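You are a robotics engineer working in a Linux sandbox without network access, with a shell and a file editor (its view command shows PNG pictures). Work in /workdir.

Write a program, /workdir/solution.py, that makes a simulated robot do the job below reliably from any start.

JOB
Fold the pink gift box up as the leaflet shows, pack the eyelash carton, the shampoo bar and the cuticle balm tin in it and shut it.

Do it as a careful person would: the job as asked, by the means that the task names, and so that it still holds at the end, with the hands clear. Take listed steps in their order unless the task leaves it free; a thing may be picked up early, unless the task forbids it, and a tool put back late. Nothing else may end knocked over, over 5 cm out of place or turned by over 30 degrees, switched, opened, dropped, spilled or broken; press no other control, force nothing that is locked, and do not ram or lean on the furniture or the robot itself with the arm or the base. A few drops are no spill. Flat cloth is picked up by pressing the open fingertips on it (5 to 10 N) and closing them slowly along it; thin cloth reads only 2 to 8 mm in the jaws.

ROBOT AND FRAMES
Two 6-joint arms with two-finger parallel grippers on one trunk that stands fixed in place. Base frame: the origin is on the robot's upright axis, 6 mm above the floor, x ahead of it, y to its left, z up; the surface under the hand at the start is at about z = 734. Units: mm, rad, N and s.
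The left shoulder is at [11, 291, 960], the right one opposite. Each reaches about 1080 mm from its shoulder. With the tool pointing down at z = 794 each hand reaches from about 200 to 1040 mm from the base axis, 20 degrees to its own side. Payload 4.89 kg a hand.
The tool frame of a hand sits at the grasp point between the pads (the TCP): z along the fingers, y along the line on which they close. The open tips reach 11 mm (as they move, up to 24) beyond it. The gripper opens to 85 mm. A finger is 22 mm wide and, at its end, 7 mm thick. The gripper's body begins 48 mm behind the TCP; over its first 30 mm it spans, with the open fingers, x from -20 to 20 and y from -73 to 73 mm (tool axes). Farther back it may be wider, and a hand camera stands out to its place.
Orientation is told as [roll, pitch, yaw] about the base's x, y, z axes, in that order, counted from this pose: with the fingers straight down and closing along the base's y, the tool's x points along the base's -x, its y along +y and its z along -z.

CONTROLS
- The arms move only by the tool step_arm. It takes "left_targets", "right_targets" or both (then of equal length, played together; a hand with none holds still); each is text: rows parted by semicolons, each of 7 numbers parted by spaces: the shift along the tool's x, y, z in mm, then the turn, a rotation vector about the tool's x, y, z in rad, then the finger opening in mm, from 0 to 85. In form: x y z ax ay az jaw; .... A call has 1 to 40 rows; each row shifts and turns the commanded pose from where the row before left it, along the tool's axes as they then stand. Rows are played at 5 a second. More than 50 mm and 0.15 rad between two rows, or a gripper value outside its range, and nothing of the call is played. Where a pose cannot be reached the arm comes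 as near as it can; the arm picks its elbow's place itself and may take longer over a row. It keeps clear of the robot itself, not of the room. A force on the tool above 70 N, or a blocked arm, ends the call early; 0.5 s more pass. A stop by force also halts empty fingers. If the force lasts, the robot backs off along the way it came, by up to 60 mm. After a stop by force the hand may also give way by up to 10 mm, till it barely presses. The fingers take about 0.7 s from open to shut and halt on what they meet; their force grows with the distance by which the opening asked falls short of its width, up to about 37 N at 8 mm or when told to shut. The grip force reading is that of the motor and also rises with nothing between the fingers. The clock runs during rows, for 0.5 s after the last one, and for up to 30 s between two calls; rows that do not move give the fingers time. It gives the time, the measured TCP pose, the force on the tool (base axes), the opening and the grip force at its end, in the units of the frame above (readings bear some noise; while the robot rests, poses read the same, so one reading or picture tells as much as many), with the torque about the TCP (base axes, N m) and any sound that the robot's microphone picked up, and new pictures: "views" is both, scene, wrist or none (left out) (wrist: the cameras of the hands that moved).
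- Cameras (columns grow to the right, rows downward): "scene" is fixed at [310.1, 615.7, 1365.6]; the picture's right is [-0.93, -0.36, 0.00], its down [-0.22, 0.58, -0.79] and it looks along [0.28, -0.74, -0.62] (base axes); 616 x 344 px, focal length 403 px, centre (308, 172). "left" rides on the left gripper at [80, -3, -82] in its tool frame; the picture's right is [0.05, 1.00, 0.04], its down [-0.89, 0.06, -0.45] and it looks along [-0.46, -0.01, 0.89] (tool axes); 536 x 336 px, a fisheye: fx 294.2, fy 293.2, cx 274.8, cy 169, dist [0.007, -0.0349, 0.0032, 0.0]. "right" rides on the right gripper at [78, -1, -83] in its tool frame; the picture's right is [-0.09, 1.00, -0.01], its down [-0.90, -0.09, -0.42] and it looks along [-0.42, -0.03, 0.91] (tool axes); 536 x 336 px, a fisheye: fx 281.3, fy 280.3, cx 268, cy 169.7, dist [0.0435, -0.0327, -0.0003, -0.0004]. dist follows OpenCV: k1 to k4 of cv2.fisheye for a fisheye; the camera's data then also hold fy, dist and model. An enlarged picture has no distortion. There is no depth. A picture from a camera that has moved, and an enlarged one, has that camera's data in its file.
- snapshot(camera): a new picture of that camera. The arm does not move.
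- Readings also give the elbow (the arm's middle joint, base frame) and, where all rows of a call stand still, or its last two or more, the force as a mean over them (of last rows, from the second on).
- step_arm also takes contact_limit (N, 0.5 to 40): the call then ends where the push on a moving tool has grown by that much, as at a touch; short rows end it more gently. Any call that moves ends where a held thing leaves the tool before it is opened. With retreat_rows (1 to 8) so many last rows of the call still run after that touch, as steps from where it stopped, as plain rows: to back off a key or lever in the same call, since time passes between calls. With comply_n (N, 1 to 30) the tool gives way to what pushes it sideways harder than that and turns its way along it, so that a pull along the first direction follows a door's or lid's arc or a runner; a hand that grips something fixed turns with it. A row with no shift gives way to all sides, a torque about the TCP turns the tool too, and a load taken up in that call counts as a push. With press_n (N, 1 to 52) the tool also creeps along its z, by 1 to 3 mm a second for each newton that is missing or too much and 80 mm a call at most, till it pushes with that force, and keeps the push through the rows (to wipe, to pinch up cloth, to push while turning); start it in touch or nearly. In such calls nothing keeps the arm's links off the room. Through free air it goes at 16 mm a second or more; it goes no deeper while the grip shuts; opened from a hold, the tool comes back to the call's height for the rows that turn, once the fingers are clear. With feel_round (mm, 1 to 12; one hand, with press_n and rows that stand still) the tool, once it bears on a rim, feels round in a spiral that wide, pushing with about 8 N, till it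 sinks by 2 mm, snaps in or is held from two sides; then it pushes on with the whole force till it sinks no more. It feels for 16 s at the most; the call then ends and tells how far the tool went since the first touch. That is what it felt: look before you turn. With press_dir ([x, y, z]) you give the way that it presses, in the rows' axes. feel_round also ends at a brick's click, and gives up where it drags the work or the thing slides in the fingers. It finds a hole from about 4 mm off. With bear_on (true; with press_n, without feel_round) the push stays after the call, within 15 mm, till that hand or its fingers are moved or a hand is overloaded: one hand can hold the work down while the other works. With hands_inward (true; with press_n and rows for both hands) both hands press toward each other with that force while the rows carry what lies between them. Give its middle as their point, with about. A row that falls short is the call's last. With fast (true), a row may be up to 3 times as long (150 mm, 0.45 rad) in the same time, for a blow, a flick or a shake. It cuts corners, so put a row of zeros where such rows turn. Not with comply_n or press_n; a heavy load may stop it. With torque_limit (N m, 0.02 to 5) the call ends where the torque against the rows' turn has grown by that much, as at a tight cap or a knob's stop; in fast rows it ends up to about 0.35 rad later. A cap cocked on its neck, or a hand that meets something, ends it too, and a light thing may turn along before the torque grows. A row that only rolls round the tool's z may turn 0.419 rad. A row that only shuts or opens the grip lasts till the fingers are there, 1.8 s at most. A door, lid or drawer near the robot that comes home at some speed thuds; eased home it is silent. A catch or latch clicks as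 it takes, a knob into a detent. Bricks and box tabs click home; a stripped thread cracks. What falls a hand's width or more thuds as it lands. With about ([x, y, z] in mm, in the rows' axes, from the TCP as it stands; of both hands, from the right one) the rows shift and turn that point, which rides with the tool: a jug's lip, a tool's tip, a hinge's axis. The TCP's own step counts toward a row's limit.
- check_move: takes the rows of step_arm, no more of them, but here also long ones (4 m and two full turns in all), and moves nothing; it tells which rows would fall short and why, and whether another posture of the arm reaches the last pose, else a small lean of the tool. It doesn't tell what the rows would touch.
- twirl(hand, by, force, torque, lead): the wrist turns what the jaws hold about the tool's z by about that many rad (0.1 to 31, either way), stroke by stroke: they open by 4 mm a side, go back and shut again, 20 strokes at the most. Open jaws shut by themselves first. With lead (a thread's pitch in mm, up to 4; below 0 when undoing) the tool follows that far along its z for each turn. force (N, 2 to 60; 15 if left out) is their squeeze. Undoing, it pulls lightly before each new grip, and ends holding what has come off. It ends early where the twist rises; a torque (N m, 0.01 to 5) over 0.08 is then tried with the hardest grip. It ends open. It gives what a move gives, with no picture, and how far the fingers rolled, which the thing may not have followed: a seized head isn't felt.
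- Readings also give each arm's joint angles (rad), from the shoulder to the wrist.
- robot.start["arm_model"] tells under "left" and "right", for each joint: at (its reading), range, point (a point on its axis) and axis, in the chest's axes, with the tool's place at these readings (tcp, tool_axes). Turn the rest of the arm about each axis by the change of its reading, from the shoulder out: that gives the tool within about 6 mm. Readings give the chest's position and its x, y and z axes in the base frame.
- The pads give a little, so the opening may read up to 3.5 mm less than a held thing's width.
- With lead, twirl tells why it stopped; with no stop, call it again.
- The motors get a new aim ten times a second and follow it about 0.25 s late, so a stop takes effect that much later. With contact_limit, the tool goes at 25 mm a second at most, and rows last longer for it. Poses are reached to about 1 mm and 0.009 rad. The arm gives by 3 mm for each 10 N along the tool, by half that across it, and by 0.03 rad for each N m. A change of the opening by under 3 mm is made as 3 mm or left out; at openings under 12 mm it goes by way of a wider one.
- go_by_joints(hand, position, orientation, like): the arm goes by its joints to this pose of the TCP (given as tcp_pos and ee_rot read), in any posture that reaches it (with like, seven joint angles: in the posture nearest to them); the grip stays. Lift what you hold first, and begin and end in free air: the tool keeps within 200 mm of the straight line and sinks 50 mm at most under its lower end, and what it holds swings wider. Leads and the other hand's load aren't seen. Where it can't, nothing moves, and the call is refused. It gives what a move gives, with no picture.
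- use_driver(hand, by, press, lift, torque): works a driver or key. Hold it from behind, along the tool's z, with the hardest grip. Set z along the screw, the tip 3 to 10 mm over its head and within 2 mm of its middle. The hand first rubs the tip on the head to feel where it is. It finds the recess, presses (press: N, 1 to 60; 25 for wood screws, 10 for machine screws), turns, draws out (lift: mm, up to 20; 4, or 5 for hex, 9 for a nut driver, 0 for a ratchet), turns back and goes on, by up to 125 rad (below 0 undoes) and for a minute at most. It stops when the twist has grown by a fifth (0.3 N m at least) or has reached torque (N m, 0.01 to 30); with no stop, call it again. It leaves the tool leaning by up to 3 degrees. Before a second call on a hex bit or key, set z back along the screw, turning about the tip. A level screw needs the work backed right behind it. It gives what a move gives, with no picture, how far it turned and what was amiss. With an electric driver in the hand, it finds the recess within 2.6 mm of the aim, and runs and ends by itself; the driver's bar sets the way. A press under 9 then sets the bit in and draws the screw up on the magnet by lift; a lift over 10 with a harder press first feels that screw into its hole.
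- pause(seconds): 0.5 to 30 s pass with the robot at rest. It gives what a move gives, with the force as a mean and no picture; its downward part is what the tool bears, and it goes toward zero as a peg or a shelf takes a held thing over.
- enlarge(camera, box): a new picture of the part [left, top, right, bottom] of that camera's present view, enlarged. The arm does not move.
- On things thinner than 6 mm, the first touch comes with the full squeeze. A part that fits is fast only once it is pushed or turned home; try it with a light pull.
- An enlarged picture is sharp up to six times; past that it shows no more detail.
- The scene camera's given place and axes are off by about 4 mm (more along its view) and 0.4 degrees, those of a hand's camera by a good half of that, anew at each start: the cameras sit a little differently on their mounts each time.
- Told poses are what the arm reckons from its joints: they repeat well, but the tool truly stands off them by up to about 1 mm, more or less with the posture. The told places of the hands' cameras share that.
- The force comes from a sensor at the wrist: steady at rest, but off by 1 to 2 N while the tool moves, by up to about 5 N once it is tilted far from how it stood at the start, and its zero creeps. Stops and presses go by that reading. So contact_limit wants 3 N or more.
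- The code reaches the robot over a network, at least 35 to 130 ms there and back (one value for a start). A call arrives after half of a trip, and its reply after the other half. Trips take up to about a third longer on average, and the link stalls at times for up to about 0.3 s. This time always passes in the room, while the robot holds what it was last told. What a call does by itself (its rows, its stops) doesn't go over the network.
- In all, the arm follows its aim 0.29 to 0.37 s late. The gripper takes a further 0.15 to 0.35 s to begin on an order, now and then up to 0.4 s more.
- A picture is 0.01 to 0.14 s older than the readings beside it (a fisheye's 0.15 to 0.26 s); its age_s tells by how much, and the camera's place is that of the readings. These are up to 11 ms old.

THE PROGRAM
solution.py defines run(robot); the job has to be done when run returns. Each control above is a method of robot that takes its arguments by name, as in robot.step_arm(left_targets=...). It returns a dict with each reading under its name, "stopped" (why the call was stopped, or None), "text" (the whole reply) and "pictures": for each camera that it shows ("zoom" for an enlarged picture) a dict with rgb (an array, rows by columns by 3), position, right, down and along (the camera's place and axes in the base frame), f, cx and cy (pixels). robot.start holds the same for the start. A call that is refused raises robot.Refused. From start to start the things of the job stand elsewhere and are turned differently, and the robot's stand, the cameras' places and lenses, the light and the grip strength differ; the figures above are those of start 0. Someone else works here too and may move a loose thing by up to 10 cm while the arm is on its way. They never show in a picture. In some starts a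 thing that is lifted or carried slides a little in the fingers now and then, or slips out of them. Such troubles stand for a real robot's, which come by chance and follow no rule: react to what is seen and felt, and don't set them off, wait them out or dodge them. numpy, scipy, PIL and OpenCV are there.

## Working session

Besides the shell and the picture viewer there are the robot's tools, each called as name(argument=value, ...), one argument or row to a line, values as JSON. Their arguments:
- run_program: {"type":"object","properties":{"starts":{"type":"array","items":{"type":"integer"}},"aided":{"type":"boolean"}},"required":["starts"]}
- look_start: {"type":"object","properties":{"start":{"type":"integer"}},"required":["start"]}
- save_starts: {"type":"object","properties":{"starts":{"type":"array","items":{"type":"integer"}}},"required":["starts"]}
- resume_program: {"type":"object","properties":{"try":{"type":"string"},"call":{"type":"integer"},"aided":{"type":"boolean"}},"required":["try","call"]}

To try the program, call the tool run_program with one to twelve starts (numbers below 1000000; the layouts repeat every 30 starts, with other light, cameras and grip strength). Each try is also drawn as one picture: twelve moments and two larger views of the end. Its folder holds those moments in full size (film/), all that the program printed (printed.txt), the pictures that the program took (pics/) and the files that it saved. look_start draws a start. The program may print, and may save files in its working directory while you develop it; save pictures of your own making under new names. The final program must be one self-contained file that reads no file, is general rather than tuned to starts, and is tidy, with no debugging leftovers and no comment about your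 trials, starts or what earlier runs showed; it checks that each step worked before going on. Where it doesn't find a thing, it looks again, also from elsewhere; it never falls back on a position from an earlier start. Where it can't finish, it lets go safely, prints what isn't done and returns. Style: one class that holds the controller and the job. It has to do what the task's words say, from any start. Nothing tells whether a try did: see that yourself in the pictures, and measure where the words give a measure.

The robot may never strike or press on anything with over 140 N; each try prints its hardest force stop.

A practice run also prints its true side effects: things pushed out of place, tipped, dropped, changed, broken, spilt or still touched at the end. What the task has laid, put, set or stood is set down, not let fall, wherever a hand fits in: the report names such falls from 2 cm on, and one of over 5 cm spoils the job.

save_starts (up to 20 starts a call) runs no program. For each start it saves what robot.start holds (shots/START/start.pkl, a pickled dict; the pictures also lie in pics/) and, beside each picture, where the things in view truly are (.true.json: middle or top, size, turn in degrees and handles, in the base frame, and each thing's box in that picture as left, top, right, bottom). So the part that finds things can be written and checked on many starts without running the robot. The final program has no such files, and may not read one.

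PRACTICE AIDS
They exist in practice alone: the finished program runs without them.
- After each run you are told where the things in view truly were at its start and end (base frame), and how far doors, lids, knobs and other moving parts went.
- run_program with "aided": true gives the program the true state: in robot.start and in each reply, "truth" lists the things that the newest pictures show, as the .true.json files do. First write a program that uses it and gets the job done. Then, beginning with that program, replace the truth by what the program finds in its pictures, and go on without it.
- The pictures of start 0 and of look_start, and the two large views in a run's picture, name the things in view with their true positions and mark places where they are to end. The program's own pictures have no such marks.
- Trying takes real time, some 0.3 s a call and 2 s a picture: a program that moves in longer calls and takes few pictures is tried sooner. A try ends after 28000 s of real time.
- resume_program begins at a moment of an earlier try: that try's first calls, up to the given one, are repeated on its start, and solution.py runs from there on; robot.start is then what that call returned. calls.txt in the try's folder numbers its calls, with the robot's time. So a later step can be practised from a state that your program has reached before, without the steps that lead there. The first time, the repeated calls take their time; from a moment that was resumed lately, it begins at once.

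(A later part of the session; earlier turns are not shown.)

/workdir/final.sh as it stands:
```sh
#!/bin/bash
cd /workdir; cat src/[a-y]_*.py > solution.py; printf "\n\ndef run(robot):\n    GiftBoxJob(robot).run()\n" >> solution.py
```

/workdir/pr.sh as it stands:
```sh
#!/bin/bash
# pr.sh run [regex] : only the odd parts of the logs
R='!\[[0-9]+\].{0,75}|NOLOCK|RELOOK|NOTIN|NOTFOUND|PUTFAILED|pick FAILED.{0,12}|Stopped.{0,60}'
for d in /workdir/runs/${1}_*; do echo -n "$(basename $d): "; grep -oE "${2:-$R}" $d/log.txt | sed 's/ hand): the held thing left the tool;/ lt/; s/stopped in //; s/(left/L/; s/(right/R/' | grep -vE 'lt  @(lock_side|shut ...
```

run_program(
  starts=[25,20,21,12,13,14],
  aided=true,
)

```text
start 25: the program ran to its end; ended at 1114 s after 608 calls; force stops 0; side effects: none; picture: runs/068_start25/film.png
truly, at the start (base frame, mm): pink gift box middle [505.0, 137.0, 734.0], turned -50.0 degrees; eyelash carton middle [634.0, -328.0, 747.0], turned 109.0 degrees; pink gift box inside top [508.0, 139.0, 736.0], turned -50.0 degrees; shampoo bar middle [565.0, -347.0, 749.0], turned -66.0 degrees; cuticle balm tin middle [502.0, -397.0, 747.0], turned 67.0 degrees; pink gift box right lid wing middle [699.0, 165.0, 734.0], turned to 0.0 degrees (shut 90.0, open 0.0); pink gift box right back ear middle [641.0, 103.0, 734.0], turned to 0.0 degrees (shut 90.0, open 0.0); pink gift box lid middle [631.0, 244.0, 734.0], turned to -0.0 degrees (shut 90.0, open 0.0); pink gift box back wall middle [569.0, 191.0, 734.0], turned to -0.0 degrees (shut 90.0, open 0.0); pink gift box tuck flap middle [691.0, 295.0, 734.0], turned to -0.0 degrees (shut 90.0, open 0.0); pink gift box right outer wall middle [585.0, 43.0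, 734.0], turned to -0.0 degrees (shut 90.0, open 0.0); pink gift box right wall top middle [606.0, 18.0, 734.0], turned to 0.0 degrees (shut 90.0, open 0.0); pink gift box right inner wall middle [627.0, -7.0, 734.0], turned to 0.0 degrees (shut 90.0, open 0.0); gift goods board middle [582.0, -358.0, 736.0], turned -63.0 degrees; pink gift box left lid wing middle [564.0, 323.0, 734.0], turned to 0.0 degrees (shut 90.0, open 0.0); pink gift box left back ear middle [494.0, 277.0, 734.0], turned to 0.0 degrees (shut 90.0, open 0.0)
truly, at the end (base frame, mm): pink gift box middle [621.0, 124.0, 734.0], turned -50.0 degrees; eyelash carton middle [619.0, 123.0, 744.0], turned -51.0 degrees; pink gift box inside top [624.0, 127.0, 736.0], turned -50.0 degrees; shampoo bar middle [635.0, 105.0, 762.0], turned 37.0 degrees; cuticle balm tin middle [605.0, 152.0, 760.0], turned 159.0 degrees; pink gift box left wall top middle [563.0, 194.0, 793.0], turned to 92.7 degrees (shut 90.0, open 0.0); pink gift box right wall top middle [678.0, 55.0, 793.0], turned to 91.9 degrees (shut 90.0, open 0.0); pink gift box left front ear middle [540.0, 174.0, 763.0], turned to 89.5 degrees (shut 90.0, open 0.0); pink gift box left outer wall middle [561.0, 196.0, 764.0], turned to 89.5 degrees (shut 90.0, open 0.0); pink gift box right front ear middle [654.0, 35.0, 763.0], turned to 89.5 degrees (shut 90.0, open 0.0); pink gift box right outer wall middle [680.0, 52.0, 764.0], turned to 89.5 degrees (shut 90.0, open 0.0); pink gift box left lid wing middle [569.0, 188.0, 770.0], turned to 91.1 degrees (shut 90.0, open 0.0); pink gift box left inner wall middle [566.0, 191.0, 764.0], turned to 86.6 degrees (shut 90.0, open 0.0); pink gift box right inner wall middle [676.0, 58.0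, 764.0], turned to 87.4 degrees (shut 90.0, open 0.0); pink gift box right lid wing middle [673.0, 62.0, 770.0], turned to 92.4 degrees (shut 90.0, open 0.0); pink gift box left back ear middle [586.0, 213.0, 762.0], turned to 89.5 degrees (shut 90.0, open 0.0)
truly, parts that move: pink gift box right lid wing turns from 90 (shut) to 0 (open) degrees: 0 at the start, 0 to 157 on the way, 92.4 at the end; pink gift box right back ear turns from 90 (shut) to 0 (open) degrees: 0 at the start, -27.9 to 149.2 on the way, 89.5 at the end; pink gift box lid turns from 90 (shut) to 0 (open) degrees: -0 at the start, -48.5 to 91.4 on the way, 91.4 at the end; pink gift box back wall turns from 90 (shut) to 0 (open) degrees: -0 at the start, -0 to 146.9 on the way, 91 at the end; pink gift box tuck flap turns from 90 (shut) to 0 (open) degrees: -0 at the start, -0.3 to 105.9 on the way, 88.2 at the end; pink gift box right outer wall turns from 90 (shut) to 0 (open) degrees: -0 at the start, -0 to 90.6 on the way, 89.5 at the end; pink gift box right wall top turns from 90 (shut) to 0 (open) degrees: 0 at the start, -0.6 to 93.5 on the way, 91.9 at the end; pink gift box right inner wall turns from 90 (shut) to 0 (open) degrees: 0 at the start, 0 to 110.2 on the way, 87.4 at the end
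The box is folded, packed and shut.

start 20: the program ran to its end; ended at 1003 s after 534 calls; force stops 0; side effects: none; picture: runs/068_start20/film.png
truly, at the start (base frame, mm): pink gift box middle [496.0, 231.0, 750.0], turned -133.0 degrees; eyelash carton middle [592.0, -210.0, 763.0], turned -55.0 degrees; pink gift box inside top [499.0, 229.0, 752.0], turned -133.0 degrees; shampoo bar middle [661.0, -170.0, 764.0], turned -150.0 degrees; cuticle balm tin middle [731.0, -139.0, 763.0], turned 103.0 degrees; pink gift box left inner wall middle [624.0, 369.0, 750.0], turned to 0.0 degrees (shut 90.0, open 0.0); pink gift box left wall top middle [602.0, 345.0, 750.0], turned to 0.0 degrees (shut 90.0, open 0.0); pink gift box left outer wall middle [580.0, 321.0, 750.0], turned to -0.0 degrees (shut 90.0, open 0.0); pink gift box left back ear middle [633.0, 258.0, 750.0], turned to 0.0 degrees (shut 90.0, open 0.0); pink gift box left front ear middle [513.0, 370.0, 750.0], turned to -0.0 degrees (shut 90.0, open 0.0); pink gift box left lid wing middle [688.0, 194.0, 750.0], turned to 0.0 degrees (shut 90.0, open 0.0); gift goods board middle [671.0, -184.0, 752.0], turned 122.0 degrees; pink gift box back wall middle [557.0, 174.0, 750.0], turned to -0.0 degrees (shut 90.0, open 0.0); pink gift box front wall middle [435.0, 288.0, 750.0], turned to 0.0 degrees (shut 90.0, open 0.0); pink gift box lid middle [617.0, 118.0, 750.0], turned to -0.0 degrees (shut 90.0, open 0.0); gift box leaflet middle [928.0, 205.0, 881.0], turned -77.0 degrees
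truly, at the end (base frame, mm): pink gift box middle [541.0, 212.0, 750.0], turned -131.0 degrees; eyelash carton middle [541.0, 212.0, 760.0], turned 49.0 degrees; pink gift box inside top [544.0, 209.0, 752.0], turned -131.0 degrees; shampoo bar middle [526.0, 192.0, 777.0], turned 139.0 degrees; cuticle balm tin middle [566.0, 232.0, 776.0], turned 94.0 degrees; pink gift box left wall top middle [600.0, 280.0, 809.0], turned to 92.6 degrees (shut 90.0, open 0.0); pink gift box right wall top middle [482.0, 144.0, 809.0], turned to 92.6 degrees (shut 90.0, open 0.0); pink gift box left front ear middle [577.0, 300.0, 779.0], turned to 89.5 degrees (shut 90.0, open 0.0); pink gift box right front ear middle [459.0, 164.0, 779.0], turned to 89.5 degrees (shut 90.0, open 0.0); pink gift box left outer wall middle [602.0, 283.0, 780.0], turned to 89.5 degrees (shut 90.0, open 0.0); pink gift box right outer wall middle [480.0, 141.0, 780.0], turned to 89.5 degrees (shut 90.0, open 0.0); pink gift box left inner wall middle [598.0, 277.0, 780.0], turned to 86.7 degrees (shut 90.0, open 0.0); pink gift box left lid wing middle [595.0, 273.0, 785.0], turned to 92.0 degrees (shut 90.0, open 0.0); pink gift box right inner wall middle [484.0, 147.0, 780.0], turned to 86.7 degrees (shut 90.0, open 0.0); pink gift box right lid wing middle [488.0, 150.0, 785.0], turned to 91.3 degrees (shut 90.0, open 0.0); pink gift box left back ear middle [623.0, 261.0, 778.0], turned to 89.5 degrees (shut 90.0, open 0.0)
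truly, parts that move: pink gift box left inner wall turns from 90 (shut) to 0 (open) degrees: 0 at the start, 0 to 110.3 on the way, 86.7 at the end; pink gift box left wall top turns from 90 (shut) to 0 (open) degrees: 0 at the start, -0.5 to 93.3 on the way, 92.6 at the end; pink gift box left outer wall turns from 90 (shut) to 0 (open) degrees: -0 at the start, -0 to 90.6 on the way, 89.5 at the end; pink gift box left back ear turns from 90 (shut) to 0 (open) degrees: 0 at the start, -27.9 to 151.9 on the way, 89.5 at the end; pink gift box left front ear turns from 90 (shut) to 0 (open) degrees: -0 at the start, -46.1 to 152.7 on the way, 89.5 at the end; pink gift box left lid wing turns from 90 (shut) to 0 (open) degrees: 0 at the start, -0.6 to 157.1 on the way, 92 at the end; pink gift box back wall turns from 90 (shut) to 0 (open) degrees: -0 at the start, -0 to 146.4 on the way, 91.1 at the end; pink gift box front wall turns from 90 (shut) to 0 (open) degrees: 0 at the start, 0 to 151.4 on the way, 89.3 at the end
The box is folded, packed and shut.

start 21: the program ran to its end; ended at 1028 s after 553 calls; force stops 0; side effects: none; picture: runs/068_start21/film.png
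truly, at the start (base frame, mm): pink gift box middle [588.0, 122.0, 735.0], turned -39.0 degrees; eyelash carton middle [871.0, -246.0, 747.0], turned 70.0 degrees; pink gift box inside top [591.0, 125.0, 737.0], turned -39.0 degrees; shampoo bar middle [790.0, -224.0, 749.0], turned 102.0 degrees; cuticle balm tin middle [691.0, -174.0, 749.0], turned -2.0 degrees; pink gift box lid middle [693.0, 250.0, 735.0], turned to -0.0 degrees (shut 90.0, open 0.0); pink gift box tuck flap middle [742.0, 310.0, 735.0], turned to -0.0 degrees (shut 90.0, open 0.0); pink gift box back wall middle [641.0, 186.0, 735.0], turned to -0.0 degrees (shut 90.0, open 0.0); pink gift box right lid wing middle [773.0, 185.0, 735.0], turned to 0.0 degrees (shut 90.0, open 0.0); pink gift box left lid wing middle [613.0, 316.0, 735.0], turned to 0.0 degrees (shut 90.0, open 0.0); pink gift box right back ear middle [728.0, 113.0, 735.0], turned to 0.0 degrees (shut 90.0, open 0.0); pink gift box left back ear middle [552.0, 257.0, 735.0], turned to 0.0 degrees (shut 90.0, open 0.0); pink gift box right outer wall middle [683.0, 44.0, 735.0], turned to -0.0 degrees (shut 90.0, open 0.0); pink gift box left outer wall middle [493.0, 200.0, 735.0], turned to -0.0 degrees (shut 90.0, open 0.0); pink gift box right wall top middle [709.0, 23.0, 735.0], turned to 0.0 degrees (shut 90.0, open 0.0); pink gift box left wall top middle [468.0, 220.0, 735.0], turned to -0.0 degrees (shut 90.0, open 0.0)
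truly, at the end (base frame, mm): pink gift box middle [672.0, 114.0, 735.0], turned -40.0 degrees; eyelash carton middle [674.0, 114.0, 744.0], turned 140.0 degrees; pink gift box inside top [675.0, 117.0, 737.0], turned -40.0 degrees; shampoo bar middle [691.0, 99.0, 761.0], turned 47.0 degrees; cuticle balm tin middle [652.0, 138.0, 760.0], turned 82.0 degrees; pink gift box left wall top middle [603.0, 172.0, 794.0], turned to 92.7 degrees (shut 90.0, open 0.0); pink gift box right wall top middle [742.0, 56.0, 794.0], turned to 93.9 degrees (shut 90.0, open 0.0); pink gift box left front ear middle [584.0, 149.0, 764.0], turned to 89.5 degrees (shut 90.0, open 0.0); pink gift box left outer wall middle [601.0, 174.0, 765.0], turned to 89.5 degrees (shut 90.0, open 0.0); pink gift box right front ear middle [722.0, 33.0, 764.0], turned to 89.5 degrees (shut 90.0, open 0.0); pink gift box right outer wall middle [744.0, 54.0, 765.0], turned to 89.5 degrees (shut 90.0, open 0.0); pink gift box left inner wall middle [606.0, 170.0, 765.0], turned to 86.6 degrees (shut 90.0, open 0.0); pink gift box left lid wing middle [611.0, 167.0, 770.0], turned to 91.7 degrees (shut 90.0, open 0.0); pink gift box right inner wall middle [739.0, 59.0, 765.0], turned to 85.4 degrees (shut 90.0, open 0.0); pink gift box right lid wing middle [735.0, 63.0, 770.0], turned to 91.8 degrees (shut 90.0, open 0.0); pink gift box left back ear middle [623.0, 195.0, 763.0], turned to 89.5 degrees (shut 90.0, open 0.0)
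truly, parts that move: pink gift box lid turns from 90 (shut) to 0 (open) degrees: -0 at the start, -49.3 to 91.4 on the way, 91.4 at the end; pink gift box tuck flap turns from 90 (shut) to 0 (open) degrees: -0 at the start, -0.2 to 109.1 on the way, 88.1 at the end; pink gift box back wall turns from 90 (shut) to 0 (open) degrees: -0 at the start, -0 to 146.7 on the way, 91 at the end; pink gift box right lid wing turns from 90 (shut) to 0 (open) degrees: 0 at the start, 0 to 156.8 on the way, 91.8 at the end; pink gift box left lid wing turns from 90 (shut) to 0 (open) degrees: 0 at the start, -0.9 to 156.1 on the way, 91.7 at the end; pink gift box right back ear turns from 90 (shut) to 0 (open) degrees: 0 at the start, -27.9 to 149.4 on the way, 89.5 at the end; pink gift box left back ear turns from 90 (shut) to 0 (open) degrees: 0 at the start, -27.9 to 150.8 on the way, 89.5 at the end; pink gift box right outer wall turns from 90 (shut) to 0 (open) degrees: -0 at the start, -0 to 90.5 on the way, 89.5 at the end
The box is folded, packed and shut.

start 12: the program ran to its end; ended at 966 s after 498 calls; force stops 0; side effects: none; picture: runs/068_start12/film.png
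truly, at the start (base frame, mm): pink gift box middle [670.0, -140.0, 749.0], turned -150.0 degrees; eyelash carton middle [510.0, -405.0, 762.0], turned 48.0 degrees; pink gift box inside top [672.0, -144.0, 751.0], turned -150.0 degrees; shampoo bar middle [603.0, -445.0, 764.0], turned -171.0 degrees; cuticle balm tin middle [625.0, -511.0, 762.0], turned 41.0 degrees; pink gift box front wall middle [628.0, -69.0, 749.0], turned to 0.0 degrees (shut 90.0, open 0.0); pink gift box right front ear middle [530.0, -127.0, 749.0], turned to -0.0 degrees (shut 90.0, open 0.0); pink gift box left front ear middle [727.0, -12.0, 749.0], turned to -0.0 degrees (shut 90.0, open 0.0); pink gift box right outer wall middle [563.0, -202.0, 749.0], turned to -0.0 degrees (shut 90.0, open 0.0); pink gift box right wall top middle [535.0, -219.0, 749.0], turned to 0.0 degrees (shut 90.0, open 0.0); gift goods board middle [582.0, -458.0, 751.0], turned 39.0 degrees; pink gift box right inner wall middle [507.0, -235.0, 749.0], turned to 0.0 degrees (shut 90.0, open 0.0); pink gift box left outer wall middle [776.0, -79.0, 749.0], turned to -0.0 degrees (shut 90.0, open 0.0); pink gift box back wall middle [712.0, -213.0, 749.0], turned to -0.0 degrees (shut 90.0, open 0.0); pink gift box left wall top middle [804.0, -62.0, 749.0], turned to 0.0 degrees (shut 90.0, open 0.0); pink gift box right back ear middle [613.0, -269.0, 749.0], turned to 0.0 degrees (shut 90.0, open 0.0)
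truly, at the end (base frame, mm): pink gift box middle [669.0, -148.0, 749.0], turned -144.0 degrees; eyelash carton middle [669.0, -149.0, 759.0], turned 35.0 degrees; pink gift box inside top [672.0, -152.0, 751.0], turned -144.0 degrees; shampoo bar middle [653.0, -164.0, 777.0], turned 124.0 degrees; cuticle balm tin middle [700.0, -134.0, 775.0], turned 51.0 degrees; pink gift box right wall top middle [596.0, -201.0, 808.0], turned to 94.1 degrees (shut 90.0, open 0.0); pink gift box left wall top middle [743.0, -96.0, 808.0], turned to 93.4 degrees (shut 90.0, open 0.0); pink gift box right front ear middle [578.0, -176.0, 778.0], turned to 89.5 degrees (shut 90.0, open 0.0); pink gift box right outer wall middle [593.0, -203.0, 779.0], turned to 89.6 degrees (shut 90.0, open 0.0); pink gift box left front ear middle [725.0, -71.0, 778.0], turned to 89.5 degrees (shut 90.0, open 0.0); pink gift box left outer wall middle [746.0, -94.0, 779.0], turned to 89.5 degrees (shut 90.0, open 0.0); pink gift box right inner wall middle [599.0, -199.0, 779.0], turned to 85.2 degrees (shut 90.0, open 0.0); pink gift box right lid wing middle [604.0, -196.0, 784.0], turned to 92.3 degrees (shut 90.0, open 0.0); pink gift box left inner wall middle [740.0, -98.0, 779.0], turned to 85.9 degrees (shut 90.0, open 0.0); pink gift box left lid wing middle [736.0, -102.0, 784.0], turned to 91.8 degrees (shut 90.0, open 0.0); pink gift box right back ear middle [613.0, -225.0, 777.0], turned to 89.5 degrees (shut 90.0, open 0.0)
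truly, parts that move: pink gift box front wall turns from 90 (shut) to 0 (open) degrees: 0 at the start, 0 to 150.3 on the way, 89.3 at the end; pink gift box right front ear turns from 90 (shut) to 0 (open) degrees: -0 at the start, -41.9 to 151.6 on the way, 89.5 at the end; pink gift box left front ear turns from 90 (shut) to 0 (open) degrees: -0 at the start, -41.9 to 153 on the way, 89.5 at the end; pink gift box right outer wall turns from 90 (shut) to 0 (open) degrees: -0 at the start, -0 to 90.4 on the way, 89.6 at the end; pink gift box right wall top turns from 90 (shut) to 0 (open) degrees: 0 at the start, -0.3 to 98.9 on the way, 94.1 at the end; pink gift box right inner wall turns from 90 (shut) to 0 (open) degrees: 0 at the start, 0 to 107.8 on the way, 85.2 at the end; pink gift box left outer wall turns from 90 (shut) to 0 (open) degrees: -0 at the start, -0 to 90.5 on the way, 89.5 at the end; pink gift box back wall turns from 90 (shut) to 0 (open) degrees: -0 at the start, -0 to 146.7 on the way, 91.1 at the end
The box is folded, packed and shut.

start 13: the program ran to its end; ended at 1039 s after 541 calls; force stops 0; side effects: none; picture: runs/068_start13/film.png
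truly, at the start (base frame, mm): pink gift box middle [414.0, 444.0, 737.0], turned -111.0 degrees; eyelash carton middle [671.0, -71.0, 751.0], turned 4.0 degrees; pink gift box inside top [417.0, 443.0, 739.0], turned -111.0 degrees; shampoo bar middle [653.0, 6.0, 752.0], turned -80.0 degrees; cuticle balm tin middle [657.0, 106.0, 752.0], turned 27.0 degrees; gift goods board middle [668.0, 15.0, 739.0], turned -174.0 degrees; pink gift box left back ear middle [531.0, 521.0, 737.0], turned to 0.0 degrees (shut 90.0, open 0.0); pink gift box left lid wing middle [606.0, 481.0, 737.0], turned to 0.0 degrees (shut 90.0, open 0.0); pink gift box left outer wall middle [458.0, 559.0, 737.0], turned to -0.0 degrees (shut 90.0, open 0.0); pink gift box left wall top middle [470.0, 589.0, 737.0], turned to 0.0 degrees (shut 90.0, open 0.0); pink gift box left inner wall middle [481.0, 620.0, 737.0], turned to 0.0 degrees (shut 90.0, open 0.0); pink gift box lid middle [568.0, 385.0, 737.0], turned to -0.0 degrees (shut 90.0, open 0.0); pink gift box back wall middle [492.0, 414.0, 737.0], turned to -0.0 degrees (shut 90.0, open 0.0); pink gift box tuck flap middle [641.0, 356.0, 737.0], turned to -0.0 degrees (shut 90.0, open 0.0); pink gift box left front ear middle [378.0, 580.0, 737.0], turned to -0.0 degrees (shut 90.0, open 0.0); pink gift box right lid wing middle [531.0, 288.0, 737.0], turned to 0.0 degrees (shut 90.0, open 0.0)
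truly, at the end (base frame, mm): pink gift box middle [532.0, 420.0, 737.0], turned -113.0 degrees; eyelash carton middle [537.0, 427.0, 747.0], turned 66.0 degrees; pink gift box inside top [535.0, 418.0, 739.0], turned -113.0 degrees; shampoo bar middle [524.0, 399.0, 765.0], turned 156.0 degrees; cuticle balm tin middle [550.0, 449.0, 765.0], turned 21.0 degrees; pink gift box left wall top middle [567.0, 503.0, 796.0], turned to 93.1 degrees (shut 90.0, open 0.0); pink gift box right wall top middle [497.0, 336.0, 796.0], turned to 91.3 degrees (shut 90.0, open 0.0); pink gift box left front ear middle [538.0, 515.0, 766.0], turned to 89.5 degrees (shut 90.0, open 0.0); pink gift box right front ear middle [468.0, 348.0, 766.0], turned to 89.5 degrees (shut 90.0, open 0.0); pink gift box left outer wall middle [568.0, 506.0, 767.0], turned to 89.5 degrees (shut 90.0, open 0.0); pink gift box right outer wall middle [495.0, 333.0, 767.0], turned to 89.5 degrees (shut 90.0, open 0.0); pink gift box left inner wall middle [565.0, 499.0, 767.0], turned to 86.2 degrees (shut 90.0, open 0.0); pink gift box left lid wing middle [564.0, 494.0, 773.0], turned to 92.8 degrees (shut 90.0, open 0.0); pink gift box right inner wall middle [498.0, 340.0, 767.0], turned to 88.0 degrees (shut 90.0, open 0.0); pink gift box right lid wing middle [501.0, 344.0, 773.0], turned to 90.8 degrees (shut 90.0, open 0.0); pink gift box left back ear middle [594.0, 491.0, 765.0], turned to 89.5 degrees (shut 90.0, open 0.0)
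truly, parts that move: pink gift box left back ear turns from 90 (shut) to 0 (open) degrees: 0 at the start, -24.5 to 148.9 on the way, 89.5 at the end; pink gift box left lid wing turns from 90 (shut) to 0 (open) degrees: 0 at the start, 0 to 157.7 on the way, 92.8 at the end; pink gift box left outer wall turns from 90 (shut) to 0 (open) degrees: -0 at the start, -0 to 90.5 on the way, 89.5 at the end; pink gift box left wall top turns from 90 (shut) to 0 (open) degrees: 0 at the start, -0.3 to 98.1 on the way, 93.1 at the end; pink gift box left inner wall turns from 90 (shut) to 0 (open) degrees: 0 at the start, 0 to 110.3 on the way, 86.2 at the end; pink gift box lid turns from 90 (shut) to 0 (open) degrees: -0 at the start, -50.2 to 91.4 on the way, 91.4 at the end; pink gift box back wall turns from 90 (shut) to 0 (open) degrees: -0 at the start, -0 to 145.3 on the way, 91.1 at the end; pink gift box tuck flap turns from 90 (shut) to 0 (open) degrees: -0 at the start, -0.2 to 110.8 on the way, 88.2 at the end
The box is folded, packed and shut.

start 14: the program ran to its end; ended at 913 s after 495 calls; force stops 0; side effects: none; picture: runs/068_start14/film.png
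truly, at the start (base frame, mm): pink gift box middle [594.0, 345.0, 738.0], turned -51.0 degrees; eyelash carton middle [746.0, -60.0, 751.0], turned 71.0 degrees; pink gift box inside top [597.0, 347.0, 740.0], turned -51.0 degrees; shampoo bar middle [685.0, -33.0, 752.0], turned -120.0 degrees; cuticle balm tin middle [606.0, 23.0, 752.0], turned 156.0 degrees; pink gift box left front ear middle [458.0, 382.0, 738.0], turned to -0.0 degrees (shut 90.0, open 0.0); pink gift box front wall middle [529.0, 292.0, 738.0], turned to 0.0 degrees (shut 90.0, open 0.0); pink gift box left outer wall middle [516.0, 440.0, 738.0], turned to -0.0 degrees (shut 90.0, open 0.0); gift goods board middle [693.0, -14.0, 740.0], turned -118.0 degrees; pink gift box left wall top middle [496.0, 466.0, 738.0], turned to 0.0 degrees (shut 90.0, open 0.0); pink gift box left inner wall middle [476.0, 491.0, 738.0], turned to 0.0 degrees (shut 90.0, open 0.0); pink gift box left back ear middle [586.0, 485.0, 738.0], turned to 0.0 degrees (shut 90.0, open 0.0); pink gift box back wall middle [659.0, 397.0, 738.0], turned to -0.0 degrees (shut 90.0, open 0.0); pink gift box right front ear middle [601.0, 205.0, 738.0], turned to -0.0 degrees (shut 90.0, open 0.0); pink gift box right outer wall middle [671.0, 249.0, 738.0], turned to -0.0 degrees (shut 90.0, open 0.0); pink gift box right wall top middle [691.0, 223.0, 738.0], turned to 0.0 degrees (shut 90.0, open 0.0)
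truly, at the end (base frame, mm): pink gift box middle [602.0, 350.0, 738.0], turned -55.0 degrees; eyelash carton middle [608.0, 354.0, 747.0], turned 124.0 degrees; pink gift box inside top [606.0, 352.0, 740.0], turned -55.0 degrees; shampoo bar middle [616.0, 333.0, 764.0], turned -145.0 degrees; cuticle balm tin middle [589.0, 381.0, 764.0], turned -153.0 degrees; pink gift box right wall top middle [654.0, 276.0, 797.0], turned to 92.5 degrees (shut 90.0, open 0.0); pink gift box left wall top middle [550.0, 424.0, 797.0], turned to 92.8 degrees (shut 90.0, open 0.0); pink gift box right front ear middle [629.0, 259.0, 767.0], turned to 89.5 degrees (shut 90.0, open 0.0); pink gift box left front ear middle [525.0, 406.0, 767.0], turned to 89.5 degrees (shut 90.0, open 0.0); pink gift box right outer wall middle [656.0, 274.0, 768.0], turned to 89.5 degrees (shut 90.0, open 0.0); pink gift box left outer wall middle [548.0, 426.0, 768.0], turned to 89.5 degrees (shut 90.0, open 0.0); pink gift box right inner wall middle [652.0, 279.0, 768.0], turned to 86.8 degrees (shut 90.0, open 0.0); pink gift box right lid wing middle [650.0, 284.0, 773.0], turned to 91.6 degrees (shut 90.0, open 0.0); pink gift box left inner wall middle [552.0, 420.0, 768.0], turned to 86.5 degrees (shut 90.0, open 0.0); pink gift box left lid wing middle [556.0, 417.0, 773.0], turned to 91.7 degrees (shut 90.0, open 0.0); pink gift box right back ear middle [679.0, 294.0, 766.0], turned to 89.5 degrees (shut 90.0, open 0.0)
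truly, parts that move: pink gift box left front ear turns from 90 (shut) to 0 (open) degrees: -0 at the start, -44.1 to 152.9 on the way, 89.5 at the end; pink gift box front wall turns from 90 (shut) to 0 (open) degrees: 0 at the start, 0 to 150.8 on the way, 89.3 at the end; pink gift box left outer wall turns from 90 (shut) to 0 (open) degrees: -0 at the start, -0 to 90.4 on the way, 89.5 at the end; pink gift box left wall top turns from 90 (shut) to 0 (open) degrees: 0 at the start, -0.3 to 98.9 on the way, 92.8 at the end; pink gift box left inner wall turns from 90 (shut) to 0 (open) degrees: 0 at the start, 0 to 110.2 on the way, 86.5 at the end; pink gift box left back ear turns from 90 (shut) to 0 (open) degrees: 0 at the start, -27.9 to 148.4 on the way, 89.5 at the end; pink gift box back wall turns from 90 (shut) to 0 (open) degrees: -0 at the start, -0 to 146.9 on the way, 91 at the end; pink gift box right front ear turns from 90 (shut) to 0 (open) degrees: -0 at the start, -44.1 to 152.9 on the way, 89.5 at the end
The box is folded, packed and shut.
```

```bash
cd /workdir; ./pr.sh 068 'SLIDE [0-9]+|moved .{0,20}|tabl-?[0-9.]+|feel-?[0-9.]+'; for s in 25 20 21 12 13 14; do echo == $s; grep -E '!\[|RELOOK|NOT|FAILED|NOLOCK' runs/068_start$s/log.txt | grep -v "body.*stand_aside" | grep -vE 'click, click|@lock_side|@shut_lid' | cut -c1-170 | head -14; done
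```

```text
068_start12: feel1.2 tabl1.1 feel1.1 feel0.9 feel1.8 
068_start13: feel0.9 SLIDE 110 moved (95,-52,0) 2.4 tabl0.3 feel0.9 feel1.0 feel0.8 
068_start14: feel1.7 tabl1.1 feel1.4 feel1.3 feel1.4 
068_start20: feel1.4 tabl-6.5 SLIDE 35 moved (36,-13,0) 1.1 tabl0.8 feel1.3 feel1.4 
068_start21: feel1.4 SLIDE 32 moved (34,-6,0) 0.4 tabl-6.5 SLIDE 35 moved (38,-8,0) 0.8 tabl0.8 feel1.0 feel0.7 feel1.6 
068_start25: feel0.0 SLIDE 99 moved (102,-19,0) 1.9 tabl-0.4 feel0.1 feel0.2 
== 25
  ![402] stopped in row 12 (right hand): the held thing left the tool;  @put+15
over-8 /-117,z-33 PUTFAILED 
  ![473] stopped in row 15 (right hand): the held thing left the tool;  @put+15
over1 /-30,z-38 PUTFAILED 
== 20
== 21
== 12
== 13
  ![315] stopped in row 4 (right hand): the held thing left the tool;  @fold_wing+21
== 14
```

```bash
cd /workdir && sed -n '/^eyelash/,$p' runs/068_start25/log.txt | grep -v '^$' | cut -c1-250 | head -24; sed -n 394,410p runs/068_start25/calls.txt | tr '\n' ';' | sed 's/ s step_arm//g'; echo; sed -n 466,480p runs/068_start25/calls.txt | tr '\n' ';' | sed 's/ s step_arm//g'; echo; grep -l "left the tool;  @put\|left the tool;  @pick" runs/*/log.txt | while read f; do echo $f $(grep -c "left the tool;  @put\|left the tool;  @pick" $f) $(grep -B1 "left the tool;  @put" $f | grep -oE '^(eyelash|shampoo|cuticle)|row [0-9]+|put\+[0-9]+| f[0-9.]+' | tr '\n' ' '); done; grep -l '^cuticle' runs/*/log.txt | wc -l
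```

```text
eyelash spot280=1.58 spot280=1.65 spot220=1.53 spot4=1.50 [392] err [-0.8 -0.3 -0.3 -0.2] pick True w-0.8 f5.6 
  ![402] stopped in row 12 (right hand): the held thing left the tool;  @put+15
over-8 /-117,z-33 PUTFAILED 
eyelash spot220=1.34 spot4=1.38 [418] err [-0.1 -0.2 -0.5 -0.6] pick True w-0.4 f7.6 over1 /1,z-7 
   at (-1,1,21) F (1,0,2) spot60=1.39 in (-1,-4) ('(-1,-2,11)', 89, 0) [447]  
shampoo spot220=1.21 spot4=1.33 [463] err [-0.8 -0.1  0.5 -1.4] pick True w0.8 f21.5 
  ![473] stopped in row 15 (right hand): the held thing left the tool;  @put+15
over1 /-30,z-38 PUTFAILED 
shampoo spot220=1.04 spot4=1.35 [489] err [-0.8  0.  -0.2 -0.3] pick True w-0.3 f21.3 over2 /1,z-7 
   at (0,25,25) F (2,2,-1) spot60=1.75 in (-2,-24) ('(0,-25,29)', 0, 0) [519]  
cuticle spot220=0.28 spot220=0.27 spot280=0.65 spot280=0.32 spot220=0.62 spot4=0.56 [547] err [-0.3 -0.4 -0.  -2.6] pick True w2.4 f19.4 over-1 /0,z-7 
   at (6,-30,25) F (1,0,-2) spot60=0.68 in (4,30) ('(7,29,27)', -60, 0) [577]  [589]  [605] l=86/91 tf=90/88
The box is folded, packed and shut.
394 786.3 s pause;395 786.4 s enlarge;396 787.9;397 790.7;398 791.6;399 792.5;400 793.6;401 795.0;402 798.3;403 799.5;404 803.4;405 804.5 s pause;406 804.7 s enlarge;407 808.3;408 810.8;409 812.7;410 815.9;
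466 893.6 s enlarge;467 895.1;468 898.0;469 898.9;470 899.8;471 901.9;472 903.2;473 907.5;474 908.4;475 909.3;476 910.4 s pause;477 910.4 s enlarge;478 913.6;479 915.7;480 917.6;
runs/059_start11191/log.txt 1
runs/061_start12062/log.txt 1 eyelash f11.1 row 6 put+13
runs/061_start12132/log.txt 1 eyelash f9.4 row 7 put+13
runs/068_start25/log.txt 2 eyelash f5.6 row 12 put+15 shampoo f21.5 row 15 put+15
67
```

```bash
cd /workdir && ./final.sh && python3 -m py_compile solution.py && cp solution.py bak/final_069.py && grep -nE "truth|pickle|open\(|Log" solution.py; awk 'length>120' solution.py; wc -l solution.py; ls runs | grep -E "start(20030|21025|22011|24006|27008|30003|33002|36026|39004|42015|45018|48005)$"
```

```text
1206 solution.py
```

run_program(
  starts=[20030,21025,22011,24006,27008,30003,33002,36026,39004,42015,45018,48005],
  aided=false,
)

```text
start 20030: the program ran to its end; ended at 1025 s after 545 calls; force stops 0; side effects: none; picture: runs/069_start20030/film.png
truly, at the start (base frame, mm): pink gift box middle [496.0, 231.0, 750.0], turned -133.0 degrees; eyelash carton middle [592.0, -210.0, 763.0], turned -55.0 degrees; pink gift box inside top [499.0, 229.0, 752.0], turned -133.0 degrees; shampoo bar middle [661.0, -170.0, 764.0], turned -150.0 degrees; cuticle balm tin middle [731.0, -139.0, 763.0], turned 103.0 degrees; pink gift box left back ear middle [633.0, 258.0, 750.0], turned to 0.0 degrees (shut 90.0, open 0.0); pink gift box left outer wall middle [580.0, 321.0, 750.0], turned to -0.0 degrees (shut 90.0, open 0.0); gift goods board middle [671.0, -184.0, 752.0], turned 122.0 degrees; pink gift box left wall top middle [602.0, 345.0, 750.0], turned to 0.0 degrees (shut 90.0, open 0.0); pink gift box back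 wall middle [557.0, 174.0, 750.0], turned to -0.0 degrees (shut 90.0, open 0.0); pink gift box left inner wall middle [624.0, 369.0, 750.0], turned to 0.0 degrees (shut 90.0, open 0.0); pink gift box left lid wing middle [688.0, 194.0, 750.0], turned to 0.0 degrees (shut 90.0, open 0.0); pink gift box left front ear middle [513.0, 370.0, 750.0], turned to -0.0 degrees (shut 90.0, open 0.0); pink gift box lid middle [617.0, 118.0, 750.0], turned to -0.0 degrees (shut 90.0, open 0.0); pink gift box front wall middle [435.0, 288.0, 750.0], turned to 0.0 degrees (shut 90.0, open 0.0); pink gift box right back ear middle [478.0, 92.0, 750.0], turned to 0.0 degrees (shut 90.0, open 0.0)
truly, at the end (base frame, mm): pink gift box middle [539.0, 216.0, 750.0], turned -130.0 degrees; eyelash carton middle [538.0, 215.0, 760.0], turned 51.0 degrees; pink gift box inside top [542.0, 213.0, 752.0], turned -130.0 degrees; shampoo bar middle [525.0, 196.0, 777.0], turned 140.0 degrees; cuticle balm tin middle [562.0, 237.0, 776.0], turned 95.0 degrees; pink gift box right wall top middle [481.0, 146.0, 809.0], turned to 92.6 degrees (shut 90.0, open 0.0); pink gift box left wall top middle [597.0, 285.0, 809.0], turned to 92.3 degrees (shut 90.0, open 0.0); pink gift box left front ear middle [574.0, 304.0, 779.0], turned to 89.5 degrees (shut 90.0, open 0.0); pink gift box right front ear middle [458.0, 166.0, 779.0], turned to 89.5 degrees (shut 90.0, open 0.0); pink gift box left outer wall middle [599.0, 287.0, 780.0], turned to 89.5 degrees (shut 90.0, open 0.0); pink gift box right outer wall middle [479.0, 144.0, 780.0], turned to 89.5 degrees (shut 90.0, open 0.0); pink gift box right lid wing middle [487.0, 152.0, 785.0], turned to 89.9 degrees (shut 90.0, open 0.0);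 pink gift box left inner wall middle [595.0, 282.0, 780.0], turned to 87.0 degrees (shut 90.0, open 0.0); pink gift box right inner wall middle [484.0, 149.0, 780.0], turned to 86.7 degrees (shut 90.0, open 0.0); pink gift box left lid wing middle [592.0, 277.0, 785.0], turned to 91.7 degrees (shut 90.0, open 0.0); pink gift box right back ear middle [504.0, 127.0, 778.0], turned to 89.5 degrees (shut 90.0, open 0.0)
truly, parts that move: pink gift box left back ear turns from 90 (shut) to 0 (open) degrees: 0 at the start, -27.4 to 148.9 on the way, 89.5 at the end; pink gift box left outer wall turns from 90 (shut) to 0 (open) degrees: -0 at the start, -0 to 90.7 on the way, 89.5 at the end; pink gift box left wall top turns from 90 (shut) to 0 (open) degrees: 0 at the start, -0.4 to 93 on the way, 92.3 at the end; pink gift box back wall turns from 90 (shut) to 0 (open) degrees: -0 at the start, -0 to 146.3 on the way, 91.1 at the end; pink gift box left inner wall turns from 90 (shut) to 0 (open) degrees: 0 at the start, 0 to 108 on the way, 87 at the end; pink gift box left lid wing turns from 90 (shut) to 0 (open) degrees: 0 at the start, -0.5 to 155.9 on the way, 91.7 at the end; pink gift box left front ear turns from 90 (shut) to 0 (open) degrees: -0 at the start, -35.7 to 153.7 on the way, 89.5 at the end; pink gift box lid turns from 90 (shut) to 0 (open) degrees: -0 at the start, -48.4 to 91.3 on the way, 91.3 at the end
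The box is folded, packed and shut.

start 21025: the program ran to its end; ended at 1024 s after 529 calls; force stops 0; side effects: none; picture: runs/069_start21025/film.png
truly, at the start (base frame, mm): pink gift box middle [505.0, 137.0, 734.0], turned -50.0 degrees; eyelash carton middle [634.0, -328.0, 747.0], turned 109.0 degrees; pink gift box inside top [508.0, 139.0, 736.0], turned -50.0 degrees; shampoo bar middle [565.0, -347.0, 749.0], turned -66.0 degrees; cuticle balm tin middle [502.0, -397.0, 747.0], turned 67.0 degrees; pink gift box right back ear middle [641.0, 104.0, 734.0], turned to 0.0 degrees (shut 90.0, open 0.0); pink gift box right outer wall middle [585.0, 43.0, 734.0], turned to -0.0 degrees (shut 90.0, open 0.0); pink gift box right wall top middle [606.0, 18.0, 734.0], turned to 0.0 degrees (shut 90.0, open 0.0); pink gift box right lid wing middle [699.0, 166.0, 734.0], turned to 0.0 degrees (shut 90.0, open 0.0); pink gift box right inner wall middle [627.0, -6.0, 734.0], turned to 0.0 degrees (shut 90.0, open 0.0); pink gift box back wall middle [569.0, 191.0, 734.0], turned to -0.0 degrees (shut 90.0, open 0.0); pink gift box lid middle [631.0, 244.0, 734.0], turned to -0.0 degrees (shut 90.0, open 0.0); pink gift box right front ear middle [516.0, -3.0, 734.0], turned to -0.0 degrees (shut 90.0, open 0.0); pink gift box front wall middle [442.0, 83.0, 734.0], turned to 0.0 degrees (shut 90.0, open 0.0); pink gift box tuck flap middle [691.0, 295.0, 734.0], turned to -0.0 degrees (shut 90.0, open 0.0); pink gift box left back ear middle [494.0, 277.0, 734.0], turned to 0.0 degrees (shut 90.0, open 0.0)
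truly, at the end (base frame, mm): pink gift box middle [617.0, 124.0, 734.0], turned -51.0 degrees; eyelash carton middle [616.0, 123.0, 744.0], turned -51.0 degrees; pink gift box inside top [620.0, 127.0, 736.0], turned -51.0 degrees; shampoo bar middle [633.0, 106.0, 762.0], turned 39.0 degrees; cuticle balm tin middle [602.0, 153.0, 760.0], turned 157.0 degrees; pink gift box left wall top middle [560.0, 194.0, 793.0], turned to 93.3 degrees (shut 90.0, open 0.0); pink gift box right wall top middle [674.0, 54.0, 793.0], turned to 93.0 degrees (shut 90.0, open 0.0); pink gift box left front ear middle [537.0, 174.0, 763.0], turned to 89.5 degrees (shut 90.0, open 0.0); pink gift box right front ear middle [651.0, 35.0, 763.0], turned to 89.5 degrees (shut 90.0, open 0.0); pink gift box left outer wall middle [558.0, 196.0, 764.0], turned to 89.5 degrees (shut 90.0, open 0.0); pink gift box right outer wall middle [676.0, 52.0, 764.0], turned to 89.5 degrees (shut 90.0, open 0.0); pink gift box left inner wall middle [563.0, 191.0, 764.0], turned to 86.0 degrees (shut 90.0, open 0.0); pink gift box left lid wing middle [567.0, 188.0, 769.0], turned to 91.4 degrees (shut 90.0, open 0.0); pink gift box right inner wall middle [672.0, 57.0, 764.0], turned to 86.3 degrees (shut 90.0, open 0.0); pink gift box right lid wing middle [669.0, 62.0, 770.0], turned to 93.8 degrees (shut 90.0, open 0.0); pink gift box left back ear middle [583.0, 213.0, 762.0], turned to 89.5 degrees (shut 90.0, open 0.0)
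truly, parts that move: pink gift box right back ear turns from 90 (shut) to 0 (open) degrees: 0 at the start, -28.2 to 149.7 on the way, 89.5 at the end; pink gift box right outer wall turns from 90 (shut) to 0 (open) degrees: -0 at the start, -0 to 90.5 on the way, 89.5 at the end; pink gift box right wall top turns from 90 (shut) to 0 (open) degrees: 0 at the start, -0.3 to 95.3 on the way, 93 at the end; pink gift box right lid wing turns from 90 (shut) to 0 (open) degrees: 0 at the start, 0 to 159.1 on the way, 93.8 at the end; pink gift box right inner wall turns from 90 (shut) to 0 (open) degrees: 0 at the start, 0 to 110.2 on the way, 86.3 at the end; pink gift box back wall turns from 90 (shut) to 0 (open) degrees: -0 at the start, -0 to 147.1 on the way, 91 at the end; pink gift box lid turns from 90 (shut) to 0 (open) degrees: -0 at the start, -48.4 to 91.5 on the way, 91.5 at the end; pink gift box right front ear turns from 90 (shut) to 0 (open) degrees: -0 at the start, -33.7 to 152.1 on the way, 89.5 at the end
The box is folded, packed and shut.

start 22011: the program ran to its end; ended at 1039 s after 556 calls; force stops 0; side effects: none; picture: runs/069_start22011/film.png
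truly, at the start (base frame, mm): pink gift box middle [588.0, 122.0, 735.0], turned -39.0 degrees; eyelash carton middle [871.0, -246.0, 747.0], turned 70.0 degrees; pink gift box inside top [591.0, 125.0, 737.0], turned -39.0 degrees; shampoo bar middle [790.0, -224.0, 749.0], turned 102.0 degrees; cuticle balm tin middle [691.0, -174.0, 749.0], turned -2.0 degrees; pink gift box left outer wall middle [493.0, 200.0, 735.0], turned to -0.0 degrees (shut 90.0, open 0.0); pink gift box left front ear middle [448.0, 130.0, 735.0], turned to -0.0 degrees (shut 90.0, open 0.0); pink gift box front wall middle [536.0, 57.0, 735.0], turned to 0.0 degrees (shut 90.0, open 0.0); pink gift box left wall top middle [468.0, 220.0, 735.0], turned to -0.0 degrees (shut 90.0, open 0.0); pink gift box left back ear middle [552.0, 257.0, 735.0], turned to 0.0 degrees (shut 90.0, open 0.0); pink gift box back wall middle [641.0, 186.0, 735.0], turned to -0.0 degrees (shut 90.0, open 0.0); pink gift box left inner wall middle [443.0, 241.0, 735.0], turned to -0.0 degrees (shut 90.0, open 0.0); pink gift box left lid wing middle [613.0, 316.0, 735.0], turned to 0.0 degrees (shut 90.0, open 0.0); pink gift box right outer wall middle [683.0, 44.0, 735.0], turned to -0.0 degrees (shut 90.0, open 0.0); pink gift box lid middle [693.0, 250.0, 735.0], turned to -0.0 degrees (shut 90.0, open 0.0); pink gift box right front ear middle [624.0, -14.0, 735.0], turned to -0.0 degrees (shut 90.0, open 0.0)
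truly, at the end (base frame, mm): pink gift box middle [672.0, 111.0, 735.0], turned -39.0 degrees; eyelash carton middle [673.0, 110.0, 744.0], turned 141.0 degrees; pink gift box inside top [675.0, 114.0, 737.0], turned -39.0 degrees; shampoo bar middle [693.0, 98.0, 761.0], turned 50.0 degrees; cuticle balm tin middle [651.0, 135.0, 760.0], turned 83.0 degrees; pink gift box left wall top middle [602.0, 168.0, 794.0], turned to 92.7 degrees (shut 90.0, open 0.0); pink gift box right wall top middle [742.0, 54.0, 794.0], turned to 93.8 degrees (shut 90.0, open 0.0); pink gift box left front ear middle [583.0, 144.0, 764.0], turned to 89.5 degrees (shut 90.0, open 0.0); pink gift box right front ear middle [722.0, 30.0, 764.0], turned to 89.5 degrees (shut 90.0, open 0.0); pink gift box left outer wall middle [600.0, 170.0, 765.0], turned to 89.5 degrees (shut 90.0, open 0.0); pink gift box right outer wall middle [744.0, 52.0, 765.0], turned to 89.5 degrees (shut 90.0, open 0.0); pink gift box left inner wall middle [605.0, 166.0, 765.0], turned to 86.6 degrees (shut 90.0, open 0.0); pink gift box left lid wing middle [609.0, 163.0, 770.0], turned to 91.4 degrees (shut 90.0, open 0.0); pink gift box right inner wall middle [739.0, 57.0, 765.0], turned to 85.5 degrees (shut 90.0, open 0.0); pink gift box right lid wing middle [735.0, 61.0, 770.0], turned to 93.0 degrees (shut 90.0, open 0.0); pink gift box left back ear middle [621.0, 191.0, 763.0], turned to 89.5 degrees (shut 90.0, open 0.0)
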